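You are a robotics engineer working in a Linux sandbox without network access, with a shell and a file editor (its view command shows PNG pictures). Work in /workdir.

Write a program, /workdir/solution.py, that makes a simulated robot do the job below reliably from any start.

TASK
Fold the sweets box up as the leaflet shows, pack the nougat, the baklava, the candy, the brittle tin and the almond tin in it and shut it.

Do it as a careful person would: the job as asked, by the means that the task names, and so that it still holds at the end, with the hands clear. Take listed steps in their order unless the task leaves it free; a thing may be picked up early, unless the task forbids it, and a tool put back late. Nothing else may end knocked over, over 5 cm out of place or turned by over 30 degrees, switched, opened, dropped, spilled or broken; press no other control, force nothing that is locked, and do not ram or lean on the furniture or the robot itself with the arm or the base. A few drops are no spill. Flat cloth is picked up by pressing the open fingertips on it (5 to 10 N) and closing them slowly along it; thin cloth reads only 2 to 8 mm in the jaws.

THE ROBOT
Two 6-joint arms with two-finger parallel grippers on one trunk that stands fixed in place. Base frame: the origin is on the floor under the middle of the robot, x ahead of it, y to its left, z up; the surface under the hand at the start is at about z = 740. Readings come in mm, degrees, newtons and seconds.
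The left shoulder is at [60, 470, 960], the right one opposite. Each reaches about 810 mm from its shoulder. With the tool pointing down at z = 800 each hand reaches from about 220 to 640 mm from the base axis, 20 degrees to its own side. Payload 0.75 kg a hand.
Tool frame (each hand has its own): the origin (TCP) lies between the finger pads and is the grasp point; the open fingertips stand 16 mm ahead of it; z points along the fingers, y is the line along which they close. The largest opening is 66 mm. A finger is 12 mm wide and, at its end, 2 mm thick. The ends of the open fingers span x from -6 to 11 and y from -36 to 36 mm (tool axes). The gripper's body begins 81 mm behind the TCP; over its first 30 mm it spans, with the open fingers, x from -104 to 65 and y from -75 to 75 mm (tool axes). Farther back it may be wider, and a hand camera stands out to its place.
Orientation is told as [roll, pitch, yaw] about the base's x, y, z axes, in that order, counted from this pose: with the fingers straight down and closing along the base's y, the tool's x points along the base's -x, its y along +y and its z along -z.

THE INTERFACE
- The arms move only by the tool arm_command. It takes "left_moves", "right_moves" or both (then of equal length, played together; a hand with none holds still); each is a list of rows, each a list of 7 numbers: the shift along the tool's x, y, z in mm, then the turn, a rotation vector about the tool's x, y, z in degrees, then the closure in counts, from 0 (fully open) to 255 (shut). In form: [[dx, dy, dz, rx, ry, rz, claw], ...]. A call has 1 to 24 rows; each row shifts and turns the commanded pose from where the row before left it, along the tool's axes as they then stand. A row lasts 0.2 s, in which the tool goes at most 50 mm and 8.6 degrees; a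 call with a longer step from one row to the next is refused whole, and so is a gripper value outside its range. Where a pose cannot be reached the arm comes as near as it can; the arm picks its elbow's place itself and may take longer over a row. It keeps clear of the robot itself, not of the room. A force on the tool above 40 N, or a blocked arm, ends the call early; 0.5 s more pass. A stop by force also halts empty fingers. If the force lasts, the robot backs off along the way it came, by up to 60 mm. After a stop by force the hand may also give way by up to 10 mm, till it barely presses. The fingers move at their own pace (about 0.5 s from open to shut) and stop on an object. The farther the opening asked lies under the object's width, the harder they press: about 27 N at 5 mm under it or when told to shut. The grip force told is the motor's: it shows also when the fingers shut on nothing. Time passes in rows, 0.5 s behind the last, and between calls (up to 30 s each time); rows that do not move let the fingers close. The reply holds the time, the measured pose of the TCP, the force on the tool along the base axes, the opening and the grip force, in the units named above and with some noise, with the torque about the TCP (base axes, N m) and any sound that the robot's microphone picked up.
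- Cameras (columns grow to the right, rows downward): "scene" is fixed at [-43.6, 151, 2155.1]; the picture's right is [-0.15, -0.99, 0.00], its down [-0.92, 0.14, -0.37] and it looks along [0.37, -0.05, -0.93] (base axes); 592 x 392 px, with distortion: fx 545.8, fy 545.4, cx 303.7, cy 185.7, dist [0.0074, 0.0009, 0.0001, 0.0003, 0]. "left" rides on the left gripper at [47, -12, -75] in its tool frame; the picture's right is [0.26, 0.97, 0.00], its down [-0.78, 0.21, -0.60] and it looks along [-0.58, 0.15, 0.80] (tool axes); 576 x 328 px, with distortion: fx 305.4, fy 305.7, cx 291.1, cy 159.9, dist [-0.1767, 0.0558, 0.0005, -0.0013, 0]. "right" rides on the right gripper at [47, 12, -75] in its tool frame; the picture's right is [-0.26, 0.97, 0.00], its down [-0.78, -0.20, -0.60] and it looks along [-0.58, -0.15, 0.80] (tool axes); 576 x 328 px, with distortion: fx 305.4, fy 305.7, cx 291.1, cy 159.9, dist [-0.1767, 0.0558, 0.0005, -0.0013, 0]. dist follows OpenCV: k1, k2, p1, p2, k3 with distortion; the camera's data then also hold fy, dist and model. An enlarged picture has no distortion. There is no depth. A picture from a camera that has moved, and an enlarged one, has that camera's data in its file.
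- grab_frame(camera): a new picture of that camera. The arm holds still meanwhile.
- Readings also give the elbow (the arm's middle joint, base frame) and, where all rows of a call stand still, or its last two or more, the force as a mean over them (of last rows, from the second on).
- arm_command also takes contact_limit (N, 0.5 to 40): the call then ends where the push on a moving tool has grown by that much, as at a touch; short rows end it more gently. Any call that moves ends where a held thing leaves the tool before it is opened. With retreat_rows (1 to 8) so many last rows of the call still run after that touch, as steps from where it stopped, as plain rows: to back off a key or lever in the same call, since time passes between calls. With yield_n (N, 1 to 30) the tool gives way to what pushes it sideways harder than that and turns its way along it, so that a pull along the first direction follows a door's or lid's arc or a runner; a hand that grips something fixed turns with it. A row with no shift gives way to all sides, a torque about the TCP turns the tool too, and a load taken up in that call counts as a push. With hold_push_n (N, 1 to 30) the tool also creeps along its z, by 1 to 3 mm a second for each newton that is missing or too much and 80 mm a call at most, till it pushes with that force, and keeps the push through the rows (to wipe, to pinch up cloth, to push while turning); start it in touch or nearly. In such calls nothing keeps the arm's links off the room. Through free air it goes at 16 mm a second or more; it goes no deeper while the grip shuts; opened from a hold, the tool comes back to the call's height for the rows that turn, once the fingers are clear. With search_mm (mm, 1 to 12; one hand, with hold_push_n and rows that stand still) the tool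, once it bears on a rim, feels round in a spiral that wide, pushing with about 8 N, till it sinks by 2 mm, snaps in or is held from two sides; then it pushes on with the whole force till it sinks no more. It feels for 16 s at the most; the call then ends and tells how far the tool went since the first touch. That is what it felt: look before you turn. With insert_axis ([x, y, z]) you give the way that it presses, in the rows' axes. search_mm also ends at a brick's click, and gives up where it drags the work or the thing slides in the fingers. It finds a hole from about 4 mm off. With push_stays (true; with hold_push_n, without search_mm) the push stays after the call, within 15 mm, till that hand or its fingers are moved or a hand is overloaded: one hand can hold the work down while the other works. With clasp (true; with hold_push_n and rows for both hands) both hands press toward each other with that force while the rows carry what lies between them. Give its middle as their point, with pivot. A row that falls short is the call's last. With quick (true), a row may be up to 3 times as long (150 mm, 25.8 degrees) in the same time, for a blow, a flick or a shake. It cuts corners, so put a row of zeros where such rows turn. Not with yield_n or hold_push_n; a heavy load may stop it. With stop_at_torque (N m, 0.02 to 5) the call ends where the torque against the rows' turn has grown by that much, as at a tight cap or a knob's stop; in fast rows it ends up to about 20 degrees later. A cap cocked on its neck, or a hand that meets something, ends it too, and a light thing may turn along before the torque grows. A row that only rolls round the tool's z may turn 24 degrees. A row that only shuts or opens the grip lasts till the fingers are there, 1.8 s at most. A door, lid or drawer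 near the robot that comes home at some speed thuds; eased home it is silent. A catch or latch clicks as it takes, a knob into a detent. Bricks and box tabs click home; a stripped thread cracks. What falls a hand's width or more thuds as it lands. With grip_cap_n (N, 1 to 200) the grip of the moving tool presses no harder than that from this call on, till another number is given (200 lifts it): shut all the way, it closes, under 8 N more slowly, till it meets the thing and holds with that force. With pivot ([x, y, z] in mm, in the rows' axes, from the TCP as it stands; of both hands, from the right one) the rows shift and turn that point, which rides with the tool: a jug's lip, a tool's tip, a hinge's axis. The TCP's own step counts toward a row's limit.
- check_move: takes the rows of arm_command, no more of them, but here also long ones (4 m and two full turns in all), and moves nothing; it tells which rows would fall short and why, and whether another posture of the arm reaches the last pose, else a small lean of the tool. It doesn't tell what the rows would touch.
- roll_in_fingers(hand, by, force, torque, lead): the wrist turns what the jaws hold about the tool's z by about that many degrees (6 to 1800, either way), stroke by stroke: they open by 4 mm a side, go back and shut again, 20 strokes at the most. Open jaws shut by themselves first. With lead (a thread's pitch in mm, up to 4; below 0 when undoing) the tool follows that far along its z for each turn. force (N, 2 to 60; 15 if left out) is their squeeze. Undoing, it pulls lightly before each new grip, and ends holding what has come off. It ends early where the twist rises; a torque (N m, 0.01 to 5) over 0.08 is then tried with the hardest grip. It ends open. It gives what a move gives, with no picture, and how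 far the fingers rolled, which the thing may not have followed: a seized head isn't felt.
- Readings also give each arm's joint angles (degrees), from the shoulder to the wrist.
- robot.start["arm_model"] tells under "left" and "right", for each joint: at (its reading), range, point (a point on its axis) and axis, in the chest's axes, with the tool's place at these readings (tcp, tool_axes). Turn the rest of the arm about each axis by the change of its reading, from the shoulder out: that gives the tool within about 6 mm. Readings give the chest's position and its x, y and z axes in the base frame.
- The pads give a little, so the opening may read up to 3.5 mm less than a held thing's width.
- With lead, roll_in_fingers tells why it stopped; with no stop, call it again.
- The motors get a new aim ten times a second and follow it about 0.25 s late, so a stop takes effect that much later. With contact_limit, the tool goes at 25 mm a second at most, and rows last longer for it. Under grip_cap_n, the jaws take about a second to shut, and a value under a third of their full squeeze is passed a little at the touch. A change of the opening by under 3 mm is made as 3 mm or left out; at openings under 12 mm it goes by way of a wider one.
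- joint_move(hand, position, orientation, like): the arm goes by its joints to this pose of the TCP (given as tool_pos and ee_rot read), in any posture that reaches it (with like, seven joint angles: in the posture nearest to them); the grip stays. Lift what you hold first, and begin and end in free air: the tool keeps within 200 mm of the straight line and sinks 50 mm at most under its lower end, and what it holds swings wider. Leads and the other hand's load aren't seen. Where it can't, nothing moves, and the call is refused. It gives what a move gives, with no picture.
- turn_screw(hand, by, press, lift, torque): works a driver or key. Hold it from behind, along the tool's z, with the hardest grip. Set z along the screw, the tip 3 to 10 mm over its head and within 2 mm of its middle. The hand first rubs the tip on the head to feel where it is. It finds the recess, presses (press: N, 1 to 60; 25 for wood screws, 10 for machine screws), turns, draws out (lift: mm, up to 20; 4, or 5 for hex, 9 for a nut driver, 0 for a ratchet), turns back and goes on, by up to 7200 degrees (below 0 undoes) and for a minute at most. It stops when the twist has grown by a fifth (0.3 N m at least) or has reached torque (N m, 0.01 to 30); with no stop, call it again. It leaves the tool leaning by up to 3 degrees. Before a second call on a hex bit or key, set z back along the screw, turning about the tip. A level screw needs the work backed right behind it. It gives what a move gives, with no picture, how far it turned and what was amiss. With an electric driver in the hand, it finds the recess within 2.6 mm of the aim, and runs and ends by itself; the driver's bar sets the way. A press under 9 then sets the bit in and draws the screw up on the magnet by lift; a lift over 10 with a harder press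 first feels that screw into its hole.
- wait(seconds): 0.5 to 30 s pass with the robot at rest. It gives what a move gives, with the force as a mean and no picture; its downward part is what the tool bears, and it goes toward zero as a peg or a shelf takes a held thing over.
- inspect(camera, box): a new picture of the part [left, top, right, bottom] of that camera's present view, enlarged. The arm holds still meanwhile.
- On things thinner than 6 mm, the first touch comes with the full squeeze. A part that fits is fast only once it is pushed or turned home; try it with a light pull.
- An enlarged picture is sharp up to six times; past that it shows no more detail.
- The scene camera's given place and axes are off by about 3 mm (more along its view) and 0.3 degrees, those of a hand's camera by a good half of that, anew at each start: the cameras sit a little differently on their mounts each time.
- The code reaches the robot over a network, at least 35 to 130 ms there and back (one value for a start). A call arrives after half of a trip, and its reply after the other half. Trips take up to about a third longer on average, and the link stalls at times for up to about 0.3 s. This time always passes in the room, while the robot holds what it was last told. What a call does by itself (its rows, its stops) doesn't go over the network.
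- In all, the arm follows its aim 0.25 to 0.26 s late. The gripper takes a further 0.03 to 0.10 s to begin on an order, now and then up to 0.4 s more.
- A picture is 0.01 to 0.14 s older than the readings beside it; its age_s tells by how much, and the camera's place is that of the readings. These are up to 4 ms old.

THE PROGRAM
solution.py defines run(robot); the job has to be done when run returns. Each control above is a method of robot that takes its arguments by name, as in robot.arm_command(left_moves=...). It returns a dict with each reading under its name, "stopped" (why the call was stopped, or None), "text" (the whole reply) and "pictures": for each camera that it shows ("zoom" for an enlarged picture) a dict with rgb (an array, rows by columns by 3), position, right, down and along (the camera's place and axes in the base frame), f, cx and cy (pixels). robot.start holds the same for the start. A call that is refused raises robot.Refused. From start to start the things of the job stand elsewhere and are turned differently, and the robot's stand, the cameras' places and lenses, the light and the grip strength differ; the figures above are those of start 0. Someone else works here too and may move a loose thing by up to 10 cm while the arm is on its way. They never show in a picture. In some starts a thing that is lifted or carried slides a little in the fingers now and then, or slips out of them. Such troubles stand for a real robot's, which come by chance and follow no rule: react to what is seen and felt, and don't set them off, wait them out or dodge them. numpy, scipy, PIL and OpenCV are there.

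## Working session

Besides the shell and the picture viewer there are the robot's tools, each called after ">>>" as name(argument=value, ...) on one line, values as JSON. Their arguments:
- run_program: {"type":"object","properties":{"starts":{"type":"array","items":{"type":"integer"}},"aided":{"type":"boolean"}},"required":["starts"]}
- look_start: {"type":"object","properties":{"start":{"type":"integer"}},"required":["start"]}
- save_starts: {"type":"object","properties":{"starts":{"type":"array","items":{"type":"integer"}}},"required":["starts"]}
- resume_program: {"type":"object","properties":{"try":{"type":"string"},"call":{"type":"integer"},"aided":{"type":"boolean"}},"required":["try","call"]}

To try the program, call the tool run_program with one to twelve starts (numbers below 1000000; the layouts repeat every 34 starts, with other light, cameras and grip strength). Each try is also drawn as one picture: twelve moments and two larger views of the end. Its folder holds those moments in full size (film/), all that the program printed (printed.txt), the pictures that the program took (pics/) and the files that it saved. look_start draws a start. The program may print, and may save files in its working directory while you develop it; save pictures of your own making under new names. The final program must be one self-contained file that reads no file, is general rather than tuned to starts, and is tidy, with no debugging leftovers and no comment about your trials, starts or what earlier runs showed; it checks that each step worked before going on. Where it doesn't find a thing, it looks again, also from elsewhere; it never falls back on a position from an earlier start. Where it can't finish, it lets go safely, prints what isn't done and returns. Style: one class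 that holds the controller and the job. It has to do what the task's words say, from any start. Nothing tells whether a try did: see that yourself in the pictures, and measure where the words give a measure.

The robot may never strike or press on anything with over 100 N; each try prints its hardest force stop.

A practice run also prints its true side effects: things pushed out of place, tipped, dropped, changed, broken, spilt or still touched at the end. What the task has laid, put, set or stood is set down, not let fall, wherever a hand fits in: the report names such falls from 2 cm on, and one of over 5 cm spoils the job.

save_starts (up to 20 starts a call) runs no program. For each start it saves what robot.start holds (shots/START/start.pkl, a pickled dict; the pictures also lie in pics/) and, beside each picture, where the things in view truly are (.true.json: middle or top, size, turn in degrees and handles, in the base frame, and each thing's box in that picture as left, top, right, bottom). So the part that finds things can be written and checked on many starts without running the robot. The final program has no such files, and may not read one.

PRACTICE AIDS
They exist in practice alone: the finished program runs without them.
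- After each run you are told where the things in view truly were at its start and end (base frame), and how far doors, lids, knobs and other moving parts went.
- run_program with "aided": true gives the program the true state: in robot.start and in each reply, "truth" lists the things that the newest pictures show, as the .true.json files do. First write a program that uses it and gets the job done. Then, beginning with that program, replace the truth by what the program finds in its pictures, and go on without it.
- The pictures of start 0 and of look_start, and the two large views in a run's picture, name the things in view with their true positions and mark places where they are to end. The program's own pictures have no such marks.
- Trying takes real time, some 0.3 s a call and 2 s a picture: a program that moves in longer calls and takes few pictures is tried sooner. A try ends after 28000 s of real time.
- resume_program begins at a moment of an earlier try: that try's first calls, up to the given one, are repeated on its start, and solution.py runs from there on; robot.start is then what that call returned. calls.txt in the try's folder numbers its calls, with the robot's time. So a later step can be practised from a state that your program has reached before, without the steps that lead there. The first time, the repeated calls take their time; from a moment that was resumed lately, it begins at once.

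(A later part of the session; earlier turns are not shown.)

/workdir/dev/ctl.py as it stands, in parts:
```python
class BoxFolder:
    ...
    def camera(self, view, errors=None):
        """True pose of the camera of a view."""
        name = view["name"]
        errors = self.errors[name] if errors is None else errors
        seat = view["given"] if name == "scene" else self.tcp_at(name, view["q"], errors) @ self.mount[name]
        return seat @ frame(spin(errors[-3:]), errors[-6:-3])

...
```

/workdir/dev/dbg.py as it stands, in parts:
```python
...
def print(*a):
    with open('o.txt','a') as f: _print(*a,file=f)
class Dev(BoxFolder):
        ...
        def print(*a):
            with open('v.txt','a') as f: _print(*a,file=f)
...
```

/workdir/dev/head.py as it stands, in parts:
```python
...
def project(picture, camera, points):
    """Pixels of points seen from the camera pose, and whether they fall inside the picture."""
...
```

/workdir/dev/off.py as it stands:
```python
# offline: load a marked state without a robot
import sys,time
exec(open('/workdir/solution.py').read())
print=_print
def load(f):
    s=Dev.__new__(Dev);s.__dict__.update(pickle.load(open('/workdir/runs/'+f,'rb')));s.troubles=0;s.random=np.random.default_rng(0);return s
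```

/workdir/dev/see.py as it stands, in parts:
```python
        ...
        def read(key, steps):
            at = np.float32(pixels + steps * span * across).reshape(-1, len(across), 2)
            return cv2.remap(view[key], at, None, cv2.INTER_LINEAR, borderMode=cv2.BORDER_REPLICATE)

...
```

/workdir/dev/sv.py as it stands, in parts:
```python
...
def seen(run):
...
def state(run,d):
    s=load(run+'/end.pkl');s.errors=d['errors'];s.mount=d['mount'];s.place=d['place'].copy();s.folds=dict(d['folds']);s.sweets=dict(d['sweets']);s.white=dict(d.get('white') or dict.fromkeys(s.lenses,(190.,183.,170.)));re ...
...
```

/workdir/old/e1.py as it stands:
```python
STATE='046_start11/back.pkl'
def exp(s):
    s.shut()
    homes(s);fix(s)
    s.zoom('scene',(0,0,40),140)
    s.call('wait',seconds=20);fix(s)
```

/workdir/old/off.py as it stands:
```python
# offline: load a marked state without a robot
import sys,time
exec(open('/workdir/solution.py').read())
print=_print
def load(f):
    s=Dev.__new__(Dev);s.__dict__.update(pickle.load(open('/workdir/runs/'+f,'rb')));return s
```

View /workdir/pics/m.png

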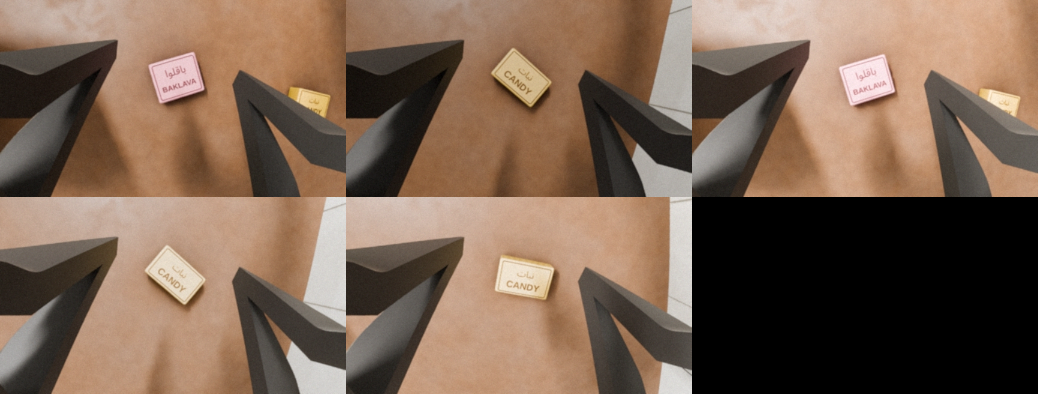

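```bash
cd /workdir; cat > /tmp/a.py <<'E'
exec(open('/workdir/dev/sv.py').read())
for run in('054_start0','055_start0','054_start18'):
  L=[]
  for d in seen(run):
    if d['kind']=='box':
        s=state(run,d);o=[]
        for v in d['views'][2:]:
            px,sn=project(v,s.camera(v),np.array([(560.,y,740) for y in range(-60,60,10)]));o.append(int(np.median(v['rgb'][px[sn,1].astype(int),px[sn,0].astype(int),0])))
        L.append((d['call'],*o))
  print(run,L[::3])
E
python3 /tmp/a.py; ls runs/055_start0/pics | head -4; cat runs/055_start0/pics/$(ls runs/055_start0/pics | grep json | grep -v true | tail -1) | head -c 600
```

```text
054_start0 [(62, 193, 53), (107, 129, 53), (152, 95, 46), (207, 118, 49), (286, 152, 50), (383, 101, 47), (507, 105, 49), (603, 99, 48), (682, 86, 47), (771, 176, 42), (849, 39, 150), (945, 39, 157), (1041, 40, 141)]
055_start0 [(785, 41, 154), (885, 39, 165), (987, 41, 151), (1068, 37, 165), (1104, 38, 157)]
054_start18 [(66, 27, 73), (118, 24, 121), (211, 23, 126), (291, 24, 119), (385, 28, 126), (532, 30, 127), (623, 31, 119), (697, 32, 114), (790, 28, 122), (856, 117, 50), (906, 110, 50), (933, 107, 53)]
1000_scene.json
1000_scene.png
1007_zoom.json
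1007_zoom.png
{"position": [486.9, 483.0, 944.2], "right": [-0.2788, 0.9602, 0.0143], "down": [0.8908, 0.253, 0.3774], "along": [0.3587, 0.1179, -0.926], "f": 305.4, "cx": 291.1, "cy": 159.9, "fy": 305.7, "dist": [-0.1767, 0.0558, 0.0005, -0.0013, 0], "model": "radial", "age_s": 0.055}
```

```bash
cd /workdir; ls; wc -l dev/*.py; cat mk.sh; cat dev/e1.py; cat dev/head.py; cat dev/main.py
```

```text
dev
last.sh
mk.sh
old
pics
runs
shots
solution.py
start0
v.sh
    30 dev/base.py
   464 dev/ctl.py
    80 dev/dbg.py
     7 dev/e1.py
     5 dev/ed.py
    66 dev/fit1.py
    33 dev/fit2.py
    34 dev/fit3.py
   338 dev/head.py
    15 dev/hm.py
   515 dev/job.py
    68 dev/kin.py
     7 dev/lg.py
   156 dev/main.py
    40 dev/mock.py
    13 dev/mont.py
     6 dev/off.py
    11 dev/pin.py
    12 dev/piv.py
    18 dev/rect.py
    18 dev/rect2.py
   207 dev/see.py
    24 dev/st.py
     9 dev/stops.py
    27 dev/sv.py
   211 dev/sweets.py
    11 dev/t1.py
    17 dev/top.py
    13 dev/top2.py
    20 dev/tq.py
    32 dev/tq2.py
    22 dev/tq3.py
    10 dev/tr.py
    26 dev/vt.py
  2565 total
#!/bin/bash
cd /workdir; (for f in head ctl see job sweets main dbg e1; do cat dev/$f.py; done) > solution.py; python3 -c "import ast;ast.parse(open('solution.py').read())"; python3 -m pyflakes solution.py 2>/dev/null | grep -v redefin
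STATE='054_start0/back.pkl';TRUTH=False
def first_white(s):
    f=open('/workdir/runs/'+STATE.split('/')[0]+'/seen.pkl','rb')
    while True:
        d=pickle.load(f)
        if d['kind']=='box': s.white=d['white'];return
def exp(s): first_white(s);s.work(5)
"""Fold a mailer box from its flat blank, pack five sweets in it and shut it.

Lengths are in mm, angles in degrees, forces in N.  The box frame has its origin
on the table under the middle of the floor panel, with y toward the lid.
"""
import re
from collections import namedtuple
from contextlib import suppress
from functools import partial
from itertools import product

import cv2
import numpy as np
from scipy.ndimage import map_coordinates
from scipy.optimize import least_squares
from scipy.spatial.transform import Rotation

HANDS = ("left", "right")
SIDE = {"left": 1, "right": -1}
OTHER = {"left": "right", "right": "left"}
TABLE = 740.0
CARD = 3.0
UP = np.array([0.0, 0.0, 1.0])
GRID = np.arange(0.0, 1500.0, 5.0)
GROUND = np.stack(np.broadcast_arrays(GRID[:, None], GRID - 750, TABLE), -1)
COMPASS = np.array([wave(np.radians(np.arange(0, 360, 10))) for wave in (np.cos, np.sin)])

# The arms: links, joint senses and limits, servo stiffness, sag and friction.
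SHOULDER = {h: np.array([60.0, 470.0 * SIDE[h], 960.0]) for h in HANDS}
SENSE = {"left": np.array([-1.0, 1, 1, -1, 1, -1]), "right": np.ones(6)}
UPPER_ARM, FOREARM, WRIST = np.array([59.55, 0.0, 300.0]), 300.0, 199.7
FLANGE = np.array([[0.0, 0, 1], [0, 1, 0], [-1, 0, 0]])
DOWN = np.diag([-1.0, 1.0, -1.0])
JOINT_LOW = np.array([-170.0, -100, 14, -165, 10, -170])
JOINT_HIGH = np.array([170.0, 68, 170, 165, 122, 170])
TRUNK = (182.0, 837.0)
SERVO = np.radians([80.0, 250, 210, 55, 110, 35])
SAG = np.array([0.0, 0.21, 0.07, 1.5, 1.5, 4.0])
PLAY = np.array([0.28, 0.70, 0.52, 0.05, 0.10, 0.30])
TIP = np.array([3.0, 0.0, 16.0])
OPEN = 66.0
BITE = 13.0

# A hand as balls (x, y, distance behind the fingertips, radius); a finger's y counts from its inner face.
FINGER = np.array([(k * x, y, h, r) for x, y, h, r in (
    (2.5, 1.7, 3, 2.3), (4.5, 3.3, 10, 3), (6.5, 5.6, 20, 4), (8.5, 8.4, 32, 5.5), (11.5, 11.6, 46, 7.3),
    (14.5, 15.3, 62, 9.5), (13, 16.5, 78, 12)) for k in (1, -1)])
BODY = np.array([(x, y, 101, 15) for x in (-9, 14) for y in range(-63, 64, 21)] + [
    (50, 12, 95, 16), (30, 12, 100, 12), (-97, 0, 131, 33), (-60, 0, 127, 30), (-9, 0, 131, 32),
    (0, 0, 175, 44), (0, 0, 216, 46)], float)
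LOAD = np.array([(x, y, 3, 16) for x in (-12, 12) for y in (-16, 16)], float)

# The blank: for each panel its parent, a point and the axis of its crease, and its outline.
PANELS = {
    "floor": (None, None, None, [(84, -84), (84, 84), (-84, 84), (-84, -84)]),
    "front": ("floor", (0, -84), (-1, 0), [(85, -134), (85, -84), (-85, -84), (-85, -134)]),
    "rim": ("front", (0, -134), (-1, 0), [(81, -141), (81, -134), (-81, -134), (-81, -141)]),
    "inner": ("rim", (0, -141), (-1, 0), [
        (-78.2, -189.8), (-64, -189.8), (-61.8, -193), (-30.8, -193), (-28.3, -189.8), (28.3, -189.8),
        (30.8, -193), (61.8, -193), (64, -189.8), (78.2, -189.8), (80.7, -141), (-80.7, -141)]),
    "back": ("floor", (0, 84), (1, 0), [(84, 84), (84, 134.3), (-84, 134.3), (-84, 84)]),
    "lid": ("back", (0, 134.3), (1, 0), [(80.3, 134.3), (80.3, 292.5), (-80.3, 292.5), (-80.3, 134.3)]),
    "flap": ("lid", (0, 292.5), (1, 0), [(74.7, 292.5), (63, 334.2), (-63, 334.2), (-74.7, 292.5)]),
}
for _s in (1, -1):
    for _name, _parent, _point, _axis, _outline in (
            ("side", "floor", (84, 0), (0, -_s), [(84, -81.6), (134, -81.6), (134, 81.6), (84, 81.6)]),
            ("front ear", ("side", _s), (0, -81), (-1, 0),
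             [(87.5, -141.3), (122, -141.3), (131.8, -121.5), (131.8, -81.6), (87.5, -81.6)]),
            ("back ear", ("side", _s), (0, 81), (1, 0),
             [(87.5, 81.6), (131.8, 81.6), (131.8, 117.5), (122, 138), (87.5, 138)]),
            ("wing", "lid", (79.5, 0), (0, -_s), [
                (80.3, 141), (87.6, 142.3), (96.6, 148.3), (103.5, 156), (113.2, 170.3), (121.3, 187),
                (121.3, 269.5), (80.3, 286)])):
        PANELS[_name, _s] = (_parent, (_point[0] * _s, _point[1]), _axis, [(x * _s, y) for x, y in _outline][::_s])

FRONT_EARS = (("front ear", 1), ("front ear", -1))
LOCKED = {"front": 90.0, "rim": 80.0, "inner": 99.0, **dict.fromkeys(FRONT_EARS, 90.0)}
RIM = (0.0, -80.0, 53.5)

# How front wall, rim and inner wall share the turn as they are rolled over.
ROLL = np.array([(0, 0, 0), (0, 0, 18), (11, 8, 31), (24, 10, 36), (86, 10, 36), (90, 12, 40), (90, 13, 77),
                 (90, 18, 107), (90, 23, 123), (90, 58, 122), (90, 90, 122)], float)

# The sweets in the order of packing: their size, their place in the box (across it, and toward the left hand); then
# all their shades and those that only they have, each as lowest and highest hue, least saturation and least vividness.
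Sweet = namedtuple("Sweet", "size round slot shades mark")
SWEETS = {
    "nougat": Sweet((55, 40, 20), False, (-48, 23.5), (70, 170, 0.13, 0.42), (90, 155, 0.18, 0.5)),
    "baklava": Sweet((50, 42, 21), False, (0, 23.5), (-60, 11, 0.08, 0.42), (-55, -5, 0.11, 0.55)),
    "candy": Sweet((56, 36, 20), False, (46, 23.5), (34, 62, 0.19, 0.73), (36, 56, 0.23, 0.8)),
    "brittle tin": Sweet((50, 50, 20), True, (-31, -37.5), (-8, 14, 0.22, 0.5), (-2, 13, 0.4, 0.87)),
    "almond tin": Sweet((50, 50, 20), True, (31, -37.5), (185, 240, 0.2, 0.42), (198, 230, 0.28, 0.55)),
}

# One moment of a fold: where the hand is, how it pushes and with which finger, and how the card then stands.
Step = namedtuple("Step", "pose opening force finger folds")


class Failed(Exception):
    """A step of the job could not be done."""


def turn(axis, angle):
    """Rotation about the x, y or z axis (0, 1, 2)."""
    c, s = np.cos(np.radians(angle)), np.sin(np.radians(angle))
    i, j = (axis + 1) % 3, (axis + 2) % 3
    R = np.eye(3)
    R[i, i], R[i, j], R[j, i], R[j, j] = c, -s, s, c
    return R


def spin(vector):
    return cv2.Rodrigues(np.radians(np.asarray(vector, float)))[0]


def spin_of(R):
    return Rotation.from_matrix(R).as_rotvec(degrees=True)


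def frame(R=None, p=(0, 0, 0)):
    M = np.eye(4)
    M[:3, :3], M[:3, 3] = np.eye(3) if R is None else R, p
    return M


def inverse(M):
    return frame(M[:3, :3].T, -M[:3, :3].T @ M[:3, 3])


def carry(M, points):
    return np.asarray(points, float) @ M[:3, :3].T + M[:3, 3]


def blend(A, B, t):
    R = A[:3, :3] @ spin(t * spin_of(A[:3, :3].T @ B[:3, :3]))
    return frame(R, A[:3, 3] + t * (B[:3, 3] - A[:3, 3]))


def unit(v):
    return np.asarray(v, float) / np.linalg.norm(v)


def wrap(angle):
    return (angle + 180) % 360 - 180


def lean(heading, tilt, roll=0.0):
    """Fingers leaning by tilt from straight down toward heading, rolled about themselves."""
    return turn(2, heading) @ turn(1, -tilt) @ DOWN @ turn(2, roll)


def axes(z, y):
    """Orientation whose fingers point along z and close as nearly along y as they can."""
    z = unit(z)
    y = unit(y - z * np.dot(y, z))
    return np.c_[np.cross(y, z), y, z]


def sin(angle):
    return np.sin(np.radians(angle))


def cos(angle):
    return np.cos(np.radians(angle))


def title(panel):
    return panel if isinstance(panel, str) else f"{'right' if panel[1] > 0 else 'left'} {panel[0]}"


def on_table(place, height=0.0):
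    return frame(turn(2, place[2]), (place[0], place[1], TABLE + height))


def arm_chain(hand, q):
    """Pose of the TCP, and each joint's axis and a point on it."""
    q = q * SENSE[hand]
    R1 = turn(2, q[0])
    R2 = R1 @ turn(1, q[1])
    R3 = R2 @ turn(1, q[2] - 90)
    R5 = R3 @ turn(0, q[3]) @ turn(1, q[4])
    elbow = SHOULDER[hand] + R2 @ UPPER_ARM
    wrist = elbow + FOREARM * R3[:, 0]
    axes = np.array([UP, R1[:, 1], R1[:, 1], R3[:, 0], R5[:, 1], R5[:, 0]]) * SENSE[hand][:, None]
    points = np.array([SHOULDER[hand], SHOULDER[hand], elbow, wrist, wrist, wrist])
    return frame(R5 @ turn(0, q[5]) @ FLANGE, wrist + WRIST * R5[:, 0]), axes, points


def arm_angles(hand, M):
    """Joint angles that put the TCP at M; out of reach, the elbow comes out straight."""
    R = M[:3, :3] @ FLANGE.T
    w = M[:3, 3] - WRIST * R[:, 0] - SHOULDER[hand]
    upper, d = np.linalg.norm(UPPER_ARM), np.linalg.norm(w)
    crook = np.arctan2(UPPER_ARM[0], UPPER_ARM[2])
    at_shoulder = np.arccos(np.clip((upper ** 2 + d ** 2 - FOREARM ** 2) / (2 * upper * d), -1, 1))
    at_elbow = np.arccos(np.clip((upper ** 2 + FOREARM ** 2 - d ** 2) / (2 * upper * FOREARM), -1, 1))
    q = np.degrees([np.arctan2(w[1], w[0]), np.arccos(w[2] / d) - at_shoulder - crook, np.pi - at_elbow + crook])
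    W = (turn(2, q[0]) @ turn(1, q[1] + q[2] - 90)).T @ R
    wrist = [np.arctan2(W[1, 0], -W[2, 0]), np.arccos(np.clip(W[0, 0], -1, 1)), np.arctan2(W[0, 1], W[0, 2])]
    return np.r_[q, np.degrees(wrist)] * SENSE[hand]


def joint_loads(hand, q, force):
    """Torques (N m) at the joints from the arm's weight, and from a force (x, y, z[, aside]) at the fingertips."""
    M, axes, points = arm_chain(hand, q)
    shoulder, elbow, wrist = points[1:4]
    masses = ((0.8, 0.6 * elbow + 0.4 * shoulder, 2), (0.32, 0.65 * elbow + 0.35 * wrist, 3),
              (0.41, 0.15 * elbow + 0.85 * wrist, 4), (0.12, wrist + 45 * M[:3, 2], 5),
              (0.45, carry(M, (-8, 0, -95)), 6))
    weight = np.zeros(6)
    for mass, at, joints in masses:
        weight[:joints] += (np.cross(at - points, -9.81e-3 * mass * UP) * axes).sum(1)[:joints]
    at = carry(M, TIP + (0, sum(force[3:]), 0))
    return weight, (np.cross(at - points, force[:3]) * axes).sum(1) / 1000


def hand_balls(hand, M, opening, load=None):
    """Balls (centre, radius, distance behind the fingertips) that cover a hand at M, its load and its forearm."""
    finger = FINGER + (0, opening / 2, 0, 0)
    balls = np.r_[finger, finger * (1, -1, 1, 1), BODY * (1, -SIDE[hand], 1, 1), LOAD[:4 if load else 0]]
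    elbow, wrist = arm_chain(hand, arm_angles(hand, M @ frame(p=-TIP)))[2][2:4]
    arm = np.c_[np.linspace(wrist, elbow, 7)[1:], np.full((6, 2), (36, 300))]
    return np.r_[np.c_[carry(M, balls[:, :3] * (1, 1, -1)), balls[:, 3], balls[:, 2]], arm]


def room_between(a, b):
    """Least gap between two sets of balls; near the fingertips a gap counts for more."""
    gap = np.linalg.norm(a[:, None, :3] - b[:, :3], axis=2) - a[:, 3:4] - b[:, 3]
    return (gap * np.maximum(1, 70 / (np.maximum(a[:, 4:], b[:, 4]) + 20))).min()


def trunk_gap(balls):
    return (np.linalg.norm(np.maximum(balls[:, (0, 2)] - TRUNK, 0), axis=1) - balls[:, 3]).min(keepdims=True)


def panel_frames(folds):
    """For each panel, the map from the flat blank to the box frame."""
    frames = {}
    for name, (parent, point, axis, _) in PANELS.items():
        if parent is None:
            frames[name] = np.eye(4)
        else:
            R, p = spin(np.r_[axis, 0] * folds.get(name, 0.0)), np.r_[point, CARD / 2]
            frames[name] = frames[parent] @ frame(R, p - R @ p)
    return frames


def cut_edges(spacing):
    """Points along the blank's outer cut edges, as (panel, point, outward normal)."""
    shapes = [np.float32(panel[3]) for panel in PANELS.values()]
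    found = []
    for name, shape in zip(PANELS, shapes):
        for a, b in zip(shape, np.roll(shape, -1, 0)):
            length = np.linalg.norm(b - a)
            along, count = (b - a) / length, max(1, int(length / spacing))
            normal = np.array([along[1], -along[0]], float)
            for s in 2 + (np.arange(count) + 0.5) / count * (length - 4) if length > 8 else ():
                p = a + along * s
                if all(cv2.pointPolygonTest(other, tuple(p + 6 * normal), True) < -2 for other in shapes):
                    found.append((name, np.r_[p, CARD], np.r_[normal, 0]))
    return found


def project(picture, camera, points):
    """Pixels of points seen from the camera pose, and whether they fall inside the picture."""
    X = (np.asarray(points, float) - camera[:3, 3]) @ camera[:3, :3]
    depth = np.maximum(X[..., 2], 1e-3)
    x, y = X[..., 0] / depth, X[..., 1] / depth
    r2 = np.minimum(x * x + y * y, 4)
    k1, k2, p1, p2, k3 = picture.get("dist", np.zeros(5))
    gain = 1 + r2 * (k1 + r2 * (k2 + r2 * k3))
    u = (x * gain + 2 * p1 * x * y + p2 * (r2 + 2 * x * x)) * picture["f"] + picture["cx"]
    v = (y * gain + 2 * p2 * x * y + p1 * (r2 + 2 * y * y)) * picture.get("fy", picture["f"]) + picture["cy"]
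    rows, columns = picture["rgb"].shape[:2]
    return np.stack([u, v], -1), (X[..., 2] > 20) & (u > 2) & (u < columns - 3) & (v > 2) & (v < rows - 3)


def sample(image, pixels):
    return map_coordinates(image, [pixels[..., 1], pixels[..., 0]], order=1, mode="nearest")


def given_camera(picture):
    U, _, V = np.linalg.svd(np.c_[picture["right"], picture["down"], picture["along"]])
    return frame(U @ V, picture["position"])



def sweet_corners(name):
    """Points on the edges of a sweet's top and bottom."""
    sweet = SWEETS[name]
    ring = COMPASS.T if sweet.round else np.array(list(product((1, -1), repeat=2)))
    return np.vstack([np.c_[ring / 2, np.full(len(ring), z)] for z in (0, 1)]) * sweet.size


def outline_points(spacing):
    """Points round every panel of the flat blank: the panel's number, the point and the outward normal."""
    found = []
    for number, panel in enumerate(PANELS.values()):
        shape = np.array(panel[3], float)
        for a, b in zip(shape, np.roll(shape, -1, 0)):
            count, along = int(np.linalg.norm(b - a) / spacing + 0.3), unit(b - a)
            found += [(number, *(a + (b - a) * (k + 0.5) / count), 0, along[1], -along[0], 0) for k in range(count)]
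    found = np.array(found)
    return found[:, 0].astype(int), found[:, 1:4], found[:, 4:]


def panel_chart():
    """The flat blank as a chart of panel numbers, two cells to the mm, with its origin at cell 400, 400."""
    chart = np.full((1100, 800), -1, np.int32)
    for number, panel in enumerate(PANELS.values()):
        cv2.fillPoly(chart, [np.int32(np.round(np.array(panel[3]) * 2 + 400))], number)
    return chart


OWNER, POINTS, NORMALS = outline_points(7)
CHART = panel_chart()
CUT = CHART[tuple(np.int32((POINTS + 1.2 * NORMALS) * 2 + 400.5).T[1::-1])] < 0


def frames_at(place, folds):
    return on_table(place) @ np.array(list(panel_frames(folds).values()))


def placed(frames, index, points):
    """Where points of the outline lie in the base frame."""
    return np.einsum("nij,nj->ni", frames[OWNER[index], :3, :3], points) + frames[OWNER[index], :3, 3]


def first_hit(frames, eye, targets):
    """How far behind each target the ray from the eye first meets a panel, and which panel that is."""
    R, rays = frames[:, :3, :3], targets - eye
    origin, way = np.einsum("pji,pj->pi", R, eye - frames[:, :3, 3])[:, None], rays @ R
    t = (CARD / 2 - origin[..., 2]) / (way[..., 2] + 1e-9)
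    cell = np.clip((origin[..., :2] + t[..., None] * way[..., :2]) * 2 + 400.5, 0, (799, 1099)).astype(int)
    t[(CHART[cell[..., 1], cell[..., 0]] != np.arange(len(R))[:, None]) | (t < 0)] = np.inf
    return (t.min(0) - 1) * np.linalg.norm(rays, axis=1), t.argmin(0)


    # ------------------------------------------------------------------ the job

    def attempt(self, action, *arguments, moved=()):
        """Try an action, come clear whatever happens, and look at the box; tells whether the action ran through."""
        try:
            action(*arguments)
            self.troubles = 0
        except (Failed, self.robot.Refused) as trouble:
            print("Trouble:", trouble)
            self.troubles += 1
            self.withdraw()
        self.observe(moved)
        return not self.troubles

    def station(self, middle):
        """The place, square between the arms, that has the box's y = middle in front of the trunk."""
        lid = np.sign(cos(self.place[2]))
        x = max(402 if middle else 385, self.near_edge + 92)
        return np.array([x, -middle * lid, self.place[2] - wrap(self.place[2] - 90 + 90 * lid)])

    def make_room(self, clear=68, within=(6, 14, 4)):
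        """Move the sweets out of the way and slide the blank square between the arms."""
        for _ in range(12):
            station = self.station(75)
            zone = self.zone(np.linspace(self.place, station, 5))
            near = [n for n, p in self.sweets.items() if cv2.pointPolygonTest(zone, tuple(p[:2]), True) > -clear]
            if near:
                self.attempt(self.set_aside, near[0], zone)
            elif (abs(self.place - station) > within).any():
                self.attempt(self.drag, station)
            else:
                return
        raise Failed("the blank could not be slid into place")

    def work_on(self, name, action, *arguments):
        """Try an action on a panel, after putting the box back in its place if it has strayed."""
        self.make_room(40, (10, 25, 6))
        self.attempt(action, *arguments, moved=[name])

    def centre_box(self):
        for _ in range(3):
            if (abs(self.place - self.station(0)) > (14, 18, 180)).any():
                self.attempt(self.drag, np.r_[self.station(0)[:2], self.place[2]])

    def start_fold(self, name, height, middle, enough):
        for trim in (0, 0, 1, -1, 2, -2):
            if self.folds[name] < enough:
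                self.work_on(name, self.pinch, name, height, middle, trim)
        if self.folds[name] < enough:
            raise Failed(f"the {title(name)} did not come off the table")

    def fold(self, name, goal, enough, action):
        """Bend a panel to goal, and farther each time, till it stays at enough."""
        for _ in range(4):
            if self.folds[name] >= enough:
                return
            self.work_on(name, action, goal)
            if self.folds[name] > enough - 20:
                goal = min(152, goal + (enough + 4 - self.folds[name]) / 0.62)
        if self.folds[name] < enough - 6:
            raise Failed(f"the {title(name)} does not stay up")

    def fold_up(self, name, height, middle, goal, enough):
        self.start_fold(name, height, middle, 16)
        self.fold(name, goal, enough, partial(self.bend, name, height, middle))
        self.mark(title(name).replace(' ', '_'))

    def fold_sides(self):
        for side in (1, -1):
            self.fold_up(("side", side), 50, 0, 140, 80)

    def fold_front(self):
        self.start_fold("inner", 49, 0, 12)
        for side in (1, -1):
            self.fold(("front ear", side), 136, 76, partial(self.tuck, ("front ear", side)))
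        self.mark('ears')
        for _ in range(3):
            if not self.locked():
                self.work_on("front", self.roll_over)
        if not self.locked():
            raise Failed("the front wall did not lock")

    def fold_back(self):
        for side in (1, -1):
            self.fold(("back ear", side), 140, 76, partial(self.tuck, ("back ear", side)))
        self.mark('bears')
        for side in (1, -1):
            self.fold_up(("wing", side), 42, 228, 141, 86)
        self.fold_up("flap", 42, 0, 128, 70)
        for _ in range(5):
            if self.folds["back"] > 36:
                self.mark('back')
                return
            self.work_on("back", self.raise_back if self.folds["back"] > 18 else self.lift_lid)
        if self.folds["back"] < 18:
            raise Failed("the back wall did not come up")

    def slot(self, name):
        """A sweet's place in the box: in one of two rows, the one on its own hand's side."""
        across, left = SWEETS[name].slot
        at = carry(self.box(), (across, 2.5 + left * np.sign(cos(self.place[2])), 0))
        return np.r_[at[:2], self.place[2] + 90]

    def packed(self, name):
        """Whether a sweet lies in its place in the box."""
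        miss = self.sweets[name] - self.slot(name)
        return np.linalg.norm(miss[:2]) < 7 and (SWEETS[name].round or abs(wrap(2 * miss[2])) < 24)

    def stow(self, name):
        """Put a sweet in its place, by way of a handier spot if need be, and look at it there."""
        self.examine(name)
        if self.packed(name):
            return
        if self.transfer_plan(name, self.slot(name), (0,))[0] > 2 or self.in_box(self.sweets[name]):
            self.transfer(name, self.slot(name), (0,))
        else:
            self.set_aside(name, self.zone([self.place]))
        self.examine(name)

    def put_in(self, name):
        for _ in range(6):
            self.centre_box()
            if self.attempt(self.stow, name) and self.packed(name):
                return
        raise Failed(f"the {name} is not in its place")

    def pack(self):
        """Pack the sweets in their order, then go over them once more."""
        for name in [*SWEETS] * 2:
            self.put_in(name)
        self.mark('packed')

    def close(self):
        for _ in range(4):
            self.attempt(self.shut, moved=["back"])
            if self.folds["back"] + self.folds["lid"] > 176:
                return
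        raise Failed("the lid does not stay shut")

    def work(self, first=0):
        steps = [("finding the blank", self.calibrate), ("laying it square", self.make_room),
                 ("the side walls", self.fold_sides), ("the front wall", self.fold_front),
                 ("the back wall and the lid", self.fold_back), ("packing", self.pack), ("shutting", self.close)]
        for i, (_, step) in enumerate(steps):
            if i < first: continue  #dev
            try:
                step()
                self.mark(f'step{i + 1}')
            except (Failed, self.robot.Refused) as trouble:
                print(f"Stopped, because {trouble}. Not done: {', '.join(what for what, _ in steps[i:])}.")
                with suppress(Failed, self.robot.Refused):
                    self.withdraw()
                    self.stand_by()
                return
        print("The box is folded, packed and shut.")
```

```bash
cd /workdir; cat dev/sweets.py; cat dev/dbg.py
```

```text
    # ------------------------------------------------------------------ the sweets

    @staticmethod
    def tinted(view, low, high, pale, dull):
        """The pixels of a view that lie within a range of shades."""
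        hue, saturation, value = np.moveaxis(view["hsv"], 2, 0)
        mask = ((hue - low) % 360 < high - low) & (saturation > pale) & (saturation + value / 2 > dull)
        return cv2.medianBlur(np.uint8(mask & (saturation * value > 0.085)), 3)

    def patch(self, view, name, spot, held):
        """How far a sweet's patch round a spot reaches in all directions, and the pixels to the mm there."""
        size = view["f"] / ((spot - view["camera"][:3, 3]) @ view["camera"][:3, 2])
        mask, light = self.tinted(view, *SWEETS[name].shades), view["hsv"][..., 2]
        if held and mask.any():
            mask &= light > 0.55 * np.percentile(light[mask > 0], 60)
        found = np.argwhere(mask)[:, ::-1]
        found = found[np.linalg.norm(found - project(view, view["camera"], spot)[0], axis=1) < 58 * size]
        if size < 0 or len(found) < 400 * size ** 2:
            return None
        labels = cv2.connectedComponents(cv2.dilate(mask, None, iterations=int(2 * size)))[1][found[:, 1], found[:, 0]]
        return view, (found[labels == np.bincount(labels).argmax()] @ COMPASS).max(0), size

    def sight(self, views, name, reach=np.inf, height=0.0):
        """Where the views show a sweet within reach of its last place, and by how many mm its outline misses."""
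        votes, sweet = 0, SWEETS[name]
        for view in views:
            pixels, seen = project(view, view["camera"], GROUND + (14 + height) * UP)
            tint = self.tinted(view, *sweet.mark) + 0.4 * (reach < np.inf) * self.tinted(view, *sweet.shades)
            votes = votes + sample(tint, pixels) * seen
        votes = cv2.blur(votes, (7, 7)) - 2.5 * cv2.blur(votes, (25, 25))
        votes *= (cv2.blur(np.float32(self.bare), (25, 25)) > 0.35) & (GROUND[..., 0] < 800)
        for other, place in self.sweets.items():
            away = np.linalg.norm(GROUND[..., :2] - place[:2], axis=2)
            votes *= away < reach if other == name else away > 30 * (sweet.shades[0] < 0 > SWEETS[other].shades[0])
        spot = GROUND.reshape(-1, 3)[votes.argmax()]
        patches = [p for view in views for p in [self.patch(view, name, spot + (12 + height) * UP, height > 0)] if p]
        if votes.max() < 0.12 or not patches:
            return None, np.inf

        def misfit(place):
            points = carry(on_table(place, height or CARD * self.in_box(spot)), sweet_corners(name))
            miss = np.concatenate([((project(view, view["camera"], points)[0] @ COMPASS).max(0) - extent - 0.5) / size
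                                   for view, extent, size in patches])
            return np.where(miss > 0, 1.5 * np.log1p(abs(miss) / 1.5), miss)

        yaws = (0,) if sweet.round else (0, 45, 90, 135)
        fit = min((least_squares(misfit, (*spot[:2], yaw)) for yaw in yaws), key=lambda f: f.cost)
        return fit.x, np.sqrt(np.mean(fit.fun ** 2))

    @staticmethod
    def carried(place, before, after):
        """Where a thing comes to lie when what it lies on moves from before to after."""
        at = carry(on_table(after) @ inverse(on_table(before)), (*place[:2], TABLE))
        return np.r_[at[:2], place[2] + after[2] - before[2]]

    def hand_for(self, name):
        """The hand on whose side a sweet lies; between the arms, the one on whose side it belongs."""
        y = self.sweets[name][1] if name in self.sweets else 0
        return "left" if y + 150 * np.sign(SWEETS[name].slot[1]) > 0 else "right"

    def look_down(self, hand, spot, distance):
        """A view of a spot on the table, from as nearly above it as the hand can take one."""
        things, other = self.standing(self.folds) + self.lying(), self.balls(OTHER[hand])

        def merit(M):
            slack = self.slack(hand, [M])
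            balls = hand_balls(hand, M, OPEN) if slack > 0 else None
            room = -99 if balls is None else min(self.room(balls, things), room_between(balls, other) - 10)
            steep = -(M @ self.mount[hand])[2, 2]
            return min(2 * slack, room, 16) + 12 * steep - abs(self.solve(hand, M)[5]) / 40 + self.whim()

        M = max((self.viewpoint(hand, np.r_[spot[:2], TABLE + 15], distance, lean(*angles))
                 for angles in product(range(0, 360, 30), (0, 15, 30), (0, 90, 180, 270))), key=merit)
        self.travel(hand, M, OPEN)
        self.move(hand, rest=1)
        return self.prepare(self.look(hand))

    def search(self, name, views=()):
        """Find a sweet: in the views given, in the scene camera's, then all over the table from the hands."""
        own = self.hand_for(name)
        spots = [(own, 400, 380), (own, 580, 330), (own, 420, 0), (own, 330, 520), (own, 560, 520), (own, 600, 130),
                 (OTHER[own], 400, 380), (OTHER[own], 580, 330), (OTHER[own], 450, 540)]
        looks = [lambda: views, lambda: [self.prepare(self.look("scene"))]]
        looks += [lambda h=h, x=x, y=y: [self.look_down(h, (x, y * SIDE[h]), 360)] for h, x, y in spots]
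        for look in looks:
            for view in look():
                place, miss = self.sight([view], name)
                if miss < 2.1:
                    print('found', name, view['name'], place, round(miss, 1))  #dev
                    self.sweets[name] = place
                    return
        raise Failed(f"the {name} is nowhere to be seen")

    def examine(self, name):
        """Take a close look at a sweet, wherever it has got to."""
        for _ in range(5):
            last = self.sweets[name]
            view = self.look_down(self.hand_for(name), last, 200)
            place, miss = self.sight([view], name, 150)
            self.seen_sweet(view, name, place, miss)  #dev
            if miss > 3.5:
                self.search(name)
                continue
            self.sweets[name] = place
            if np.linalg.norm((place - last)[:2]) < 25:
                return
        raise Failed(f"the {name} cannot be made out")

    def grips(self, name, place, tilt, turns, things):
        """Ways to have the fingers on a sweet at a place, as (merit, pose), best first."""
        sweet, hand, found = SWEETS[name], self.hand_for(name), []
        height = (CARD if self.in_box(place) else 0) + 7 + 4.5 * abs(sin(tilt))
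        for yaw in range(0, 360, 15) if sweet.round else turns:
            R = turn(2, yaw) @ turn(0, tilt) @ axes(-UP, (1, 0, 0))
            M = on_table(place) @ frame(R, R[:, 2] * (6, 6, 0) + height * UP)
            poses = [M, M @ frame(p=(0, 0, -30)), M @ frame(p=(0, 0, -65))]
            slack = self.slack(hand, poses + [frame(p=22 * UP) @ M])
            if slack > 1.5:
                opening = sweet.size[yaw // 90 % 2] + (5 if self.in_box(place) else 10)
                room = min(self.room(hand_balls(hand, X, opening), things) for X in poses)
                roll = abs(self.solve(hand, M)[5])
                found.append((min(2 * slack, 2 * room, 16) + min(room, 30) / 10 - roll / 100, M, opening))
        return sorted(found, key=lambda o: -o[0])

    def in_box(self, place):
        return abs(carry(inverse(self.box()), (*place[:2], TABLE))).max() < 84

    def transfer_plan(self, name, goal, turns):
        """The best way to take a sweet to a goal, as (merit, pose at the pick, pose at the goal, opening)."""
        things, best = self.standing(self.folds) + self.lying(name), (-np.inf, None, None, None)
        for tilt, across in product((0, 10, -10, 18, -18, 26, -26, 34, -34), turns):
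            picks, drops = (self.grips(name, p, tilt, (across, across + 180), things) for p in (self.sweets[name], goal))
            if picks and drops:
                merit = min(picks[0][0], drops[0][0]) - abs(tilt) / 8 + across / 45 + self.whim()
                best = max(best, (merit, picks[0][1], drops[0][1], drops[0][2]), key=lambda b: b[0])
        return best

    def free_spots(self, name, zone):
        """Places on the bare table, clear of the zone and the other sweets, nearest first."""
        hand = self.hand_for(name)
        bare = cv2.distanceTransform(self.bare, cv2.DIST_L2, 5) * GRID[1]
        spots = [np.array([x, y * SIDE[hand]], float) for x in range(300, 600, 25) for y in range(250, 560, 25)]
        spots = [p for p in spots if bare[int(p[0] / GRID[1]), int((p[1] + 750) / GRID[1])] > 55
                 and cv2.pointPolygonTest(zone, tuple(p), True) < -85
                 and all(np.linalg.norm(p - q[:2]) > 95 for n, q in self.sweets.items() if n != name)]
        return sorted(spots, key=lambda p: np.linalg.norm(p - self.sweets[name][:2]) + abs(p[0] - 440))

    def zone(self, places):
        """The ground that the flat blank covers at the places."""
        rim = np.array([e[1] for e in self.edges])
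        return cv2.convexHull(np.float32(np.vstack([carry(on_table(p), rim)[:, :2] for p in places])))

    def set_aside(self, name, zone):
        """Move a sweet to a free spot, turned so that it is easy to pack."""
        self.examine(name)
        for spot in self.free_spots(name, zone)[:6]:
            if self.transfer_plan(name, (*spot, 90), (0, 90))[0] > 4:
                return self.transfer(name, np.r_[spot, 90], (0, 90))
        raise Failed(f"there is no place to put the {name} aside")

    def correction(self, name, hand, expected, height=0.0):
        """The move that takes a sweet from where it should be to where the hand's camera sees it, if any does."""
        self.sweets[name] = expected
        view = self.prepare(self.look(hand))
        place, miss = self.sight([view], name, 40, height)
        self.seen_sweet(view, name, place, miss, height)  #dev
        if miss > 3 or np.linalg.norm((place - expected)[:2]) > 14:
            return None
        twist = 0 if SWEETS[name].round else wrap(2 * (place[2] - expected[2])) / 2
        return on_table(np.r_[place[:2], expected[2] + np.clip(twist, -10, 10)]) @ inverse(on_table(expected))

    def pick_up(self, name, pick, opening):
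        hand = self.hand_for(name)
        self.travel(hand, pick @ frame(p=(0, 0, -60)), opening, lowest=60)
        self.move(hand, pick @ frame(p=(0, 0, -32)), step=12, rest=1)
        shift = self.correction(name, hand, self.sweets[name])
        if shift is None:
            raise Failed(f"the {name} is not where it was")
        pick = shift @ pick
        self.move(hand, pick @ frame(p=(0, 0, -20)), step=8)
        self.settle(hand)
        self.move(hand, pick, step=6)
        self.move(hand, opening=0, grip=6, rest=6)
        self.rep(f'grip {self.reply[hand + "_finger_force"]}', hand)
        self.move(hand, frame(p=12 * UP) @ pick, pick @ frame(p=(0, 0, -40)), step=10)

    def transfer(self, name, goal, turns):
        """Pick a sweet up and set it down at a goal."""
        hand = self.hand_for(name)
        merit, pick, drop, opening = self.transfer_plan(name, goal, turns)
        print('transfer', name, round(merit, 1), pick is not None and pick[:3, 2], drop is not None and drop[:3, 2])  #dev
        if merit < -2:
            raise Failed(f"the {name} cannot be reached")
        self.pick_up(name, pick, opening if self.in_box(self.sweets[name]) else OPEN)
        above = frame(p=8 * UP) @ drop @ frame(p=(0, 0, -60 if self.in_box(goal) else -25))
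        if self.width(hand) > 25:
            self.travel(hand, above, 0, lowest=45, load=name)
        if self.width(hand) < 25:
            raise Failed(f"the {name} slipped out")
        self.move(hand, frame(p=26 * UP) @ drop, step=10, rest=1)
        self.settle(hand)
        shift = self.correction(name, hand, np.array(goal, float), 26 + CARD * self.in_box(goal))
        if shift is not None:
            drop[:3, 3] -= carry(shift, (*goal[:2], 0)) - (*goal[:2], 0)
            self.move(hand, frame(p=22 * UP) @ drop, step=3)
        self.move(hand, drop, step=5)
        self.move(hand, drop, force=-2 * UP)
        self.rep('set', hand)
        self.move(hand, opening=opening, force=-1 * UP, grip=200, rest=1)
        self.move(hand, frame(p=15 * UP) @ drop, above, step=10)


import pickle,os,time
np.set_printoptions(precision=1,suppress=True,linewidth=220)
SHORT={'left side':('side',-1),'right side':('side',1),'left front ear':('front ear',-1),'right front ear':('front ear',1),'left back ear':('back ear',-1),'right back ear':('back ear',1),'left lid wing':('wing',-1),'right lid wing':('wing',1),'front wall':'front','wall top':'rim','inner wall':'inner','back wall':'back','lid':'lid','lid flap':'flap'}
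_print=print;T0=time.time()
def print(*a):
    with open('o.txt','a') as f: _print(*a,file=f)
class Dev(BoxFolder):
    def __init__(s,robot,state=None):
        s.log=[];s.tr={};s.ncall=0
        if state:
            s.__dict__.update(pickle.load(open('/workdir/runs/'+state,'rb')));s.robot=robot;s.log=[];s.views=[];s.fresh={};s.troubles=0;s.random=np.random.default_rng(0)
            if 'left_tool_pos' in robot.start: s.reply=robot.start
        else: BoxFolder.__init__(s,robot)
        s.note(robot.start)
    def note(s,r):
        s.now={t['name']:t for t in r.get('truth') or []};s.tr.update(s.now);s.piv={**getattr(s,'piv',{}),**s.now};s.fresh={**getattr(s,'fresh',{}),**s.angles()}
    def call(s,control,**k):
        r=BoxFolder.call(s,control,**k);s.ncall+=1;s.note(r)
        s.log.append((control,k,{a:b for a,b in r.items() if a!='pictures'},{h:s.goal[h].copy() for h in HANDS},s.place.copy(),dict(s.folds)))
        return r
    def mark(s,name):
        pickle.dump({k:v for k,v in s.__dict__.items() if k not in('robot','log','reply','views')}|{'reply':{a:b for a,b in s.reply.items() if a!='pictures'}},open(name+'.pkl','wb'));print('MARK',name,'call',s.ncall,'t',s.reply['clock'],'real',int(time.time()-T0))
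    def angles(s):
        return {SHORT[n[11:]]:t['now'] for n,t in s.now.items() if 'now' in t}
    def rep(s,tag,h=None):
        b=s.tr.get('sweets box',{});o=''
        if h: o=f"tip {carry(inverse(s.box()),s.pose(h)[:3,3])} e {s.box()[:3,:3].T@(s.pose(h)[:3,3]-s.goal[h][:3,3])} F {s.box()[:3,:3].T@s.reply[h+'_contact_force']} w {s.reply[h+'_gripper_width']}"
        nm=lambda k:k if isinstance(k,str) else k[0].replace('front ','f').replace('back ','b')+'+-'[k[1]<0]
        snd=[l for l in s.reply['text'].split('\n') if 'sound' in l or 'hear' in l or 'click' in l]
        print(s.ncall,tag,o,'|',*[int(v) for v in b.get('centre',[])],b.get('yaw'),b.get('tilt') or '',' '.join(f'{nm(k)}={v:.1f}' for k,v in s.angles().items() if abs(v)>.6),*snd)
    def say(s,*a):
        global print
        p=print
        def print(*a):
            with open('v.txt','a') as f: _print(*a,file=f)
        s.rep(*a);print=p
    def finish(s):
        pickle.dump(s.log,open('log.pkl','wb'));s.mark('end')
    def zoom(s,cam,p,half):
        return s.close_up(cam,carry(s.box(),p)+half*np.r_[np.eye(3),-np.eye(3)])
    def keep(s,kind,**k):
        k['views']=[{a:b for a,b in v.items() if a not in('red','blue','tone','card','clear','hsv')} for v in k['views']]
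        for v in k['views']: v['rgb']=cv2.imencode('.png',v['rgb'])[1]
        with open('seen.pkl','ab') as f: pickle.dump(dict(k,kind=kind,call=s.ncall,errors=s.errors,mount=s.mount,white=dict(s.white),near=s.near_edge,far=s.far_edge),f)
    def observe(s,moved=()):
        before=s.place.copy(),dict(s.folds);s.fresh={};s.piv={};t=time.time()
        try: BoxFolder.observe(s,moved)
        finally:
            mine=s.place.copy(),dict(s.folds)
            if s.fresh: s.folds={**s.folds,**s.fresh};truth_place(s)
            true=s.place.copy(),dict(s.folds);s.place,s.folds=mine
            nm=lambda k:k if isinstance(k,str) else k[0].replace('front ','f').replace('back ','b')+'+-'[k[1]<0]
            print(s.ncall,'SEE',s.place,'err',s.place-true[0],' '.join(f"{nm(k)}={v:.0f}"+(f"({true[1][k]:.0f})" if k in s.fresh else '') for k,v in s.folds.items() if abs(v-before[1][k])>3 or k in moved or abs(v-true[1][k])>3))
            s.keep('box',views=s.views,before=before,moved=moved,place=true[0],folds=true[1],known=list(s.fresh),sweets=dict(s.sweets),mine=mine,true={n:s.piv[n] for n in SWEETS if n in s.piv})
    def seen_sweet(s,view,name,place,miss,height=0):
        t=s.now.get(name);print(s.ncall,'SWEET',name,height or '',place,round(miss,1),'true',t and t['centre']+[t['yaw'],t['tilt']])
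        s.keep('sweet',views=[view],name=name,height=height,sweets=dict(s.sweets),place=s.place.copy(),folds=dict(s.folds),true={n:s.now[n] for n in SWEETS if n in s.now})
def run(robot):
    s=Dev(robot,STATE)
    try: exp(s)
    except Exception:
        import traceback;print(traceback.format_exc()[-900:])
    finally: s.finish()
PIV={'front':(0,-84),'rim':(0,-134),'inner':(0,-140.8),'back':(0,84),'lid':(0,134.2),'flap':(0,292.2)}
for _s in(1,-1): PIV.update({('side',_s):(84*_s,0),('front ear',_s):(109.7*_s,-80.8),('back ear',_s):(109.7*_s,80.8),('wing',_s):(79.6*_s,213.4)})
def truth_place(s):
    s.now=s.piv;F=panel_frames(s.folds);A=[(0,0)];P=[s.now['sweets box']['centre'][:2]] if 'sweets box' in s.now else []
    if not P: A=[]
    known=s.angles()
    for n,t in s.now.items():
        if 'pivot' in t:
            k=SHORT[n[11:]];p=PANELS[k][0];ok=True
            while p!='floor': ok&=p in known;p=PANELS[p][0]
            if ok: A.append(carry(F[PANELS[k][0]],(*PIV[k],1.5))[:2]);P.append(t['pivot'][:2])
    A=np.array(A,float);P=np.array(P,float)
    if len(A)<3: print('few truth');return
    a,p=A-A.mean(0),P-P.mean(0);yaw=np.degrees(np.arctan2((a[:,0]*p[:,1]-a[:,1]*p[:,0]).sum(),(a*p).sum()))
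    s.place=np.r_[(P-A@turn(2,yaw)[:2,:2].T).mean(0),s.place[2]+wrap(yaw-s.place[2])]
```

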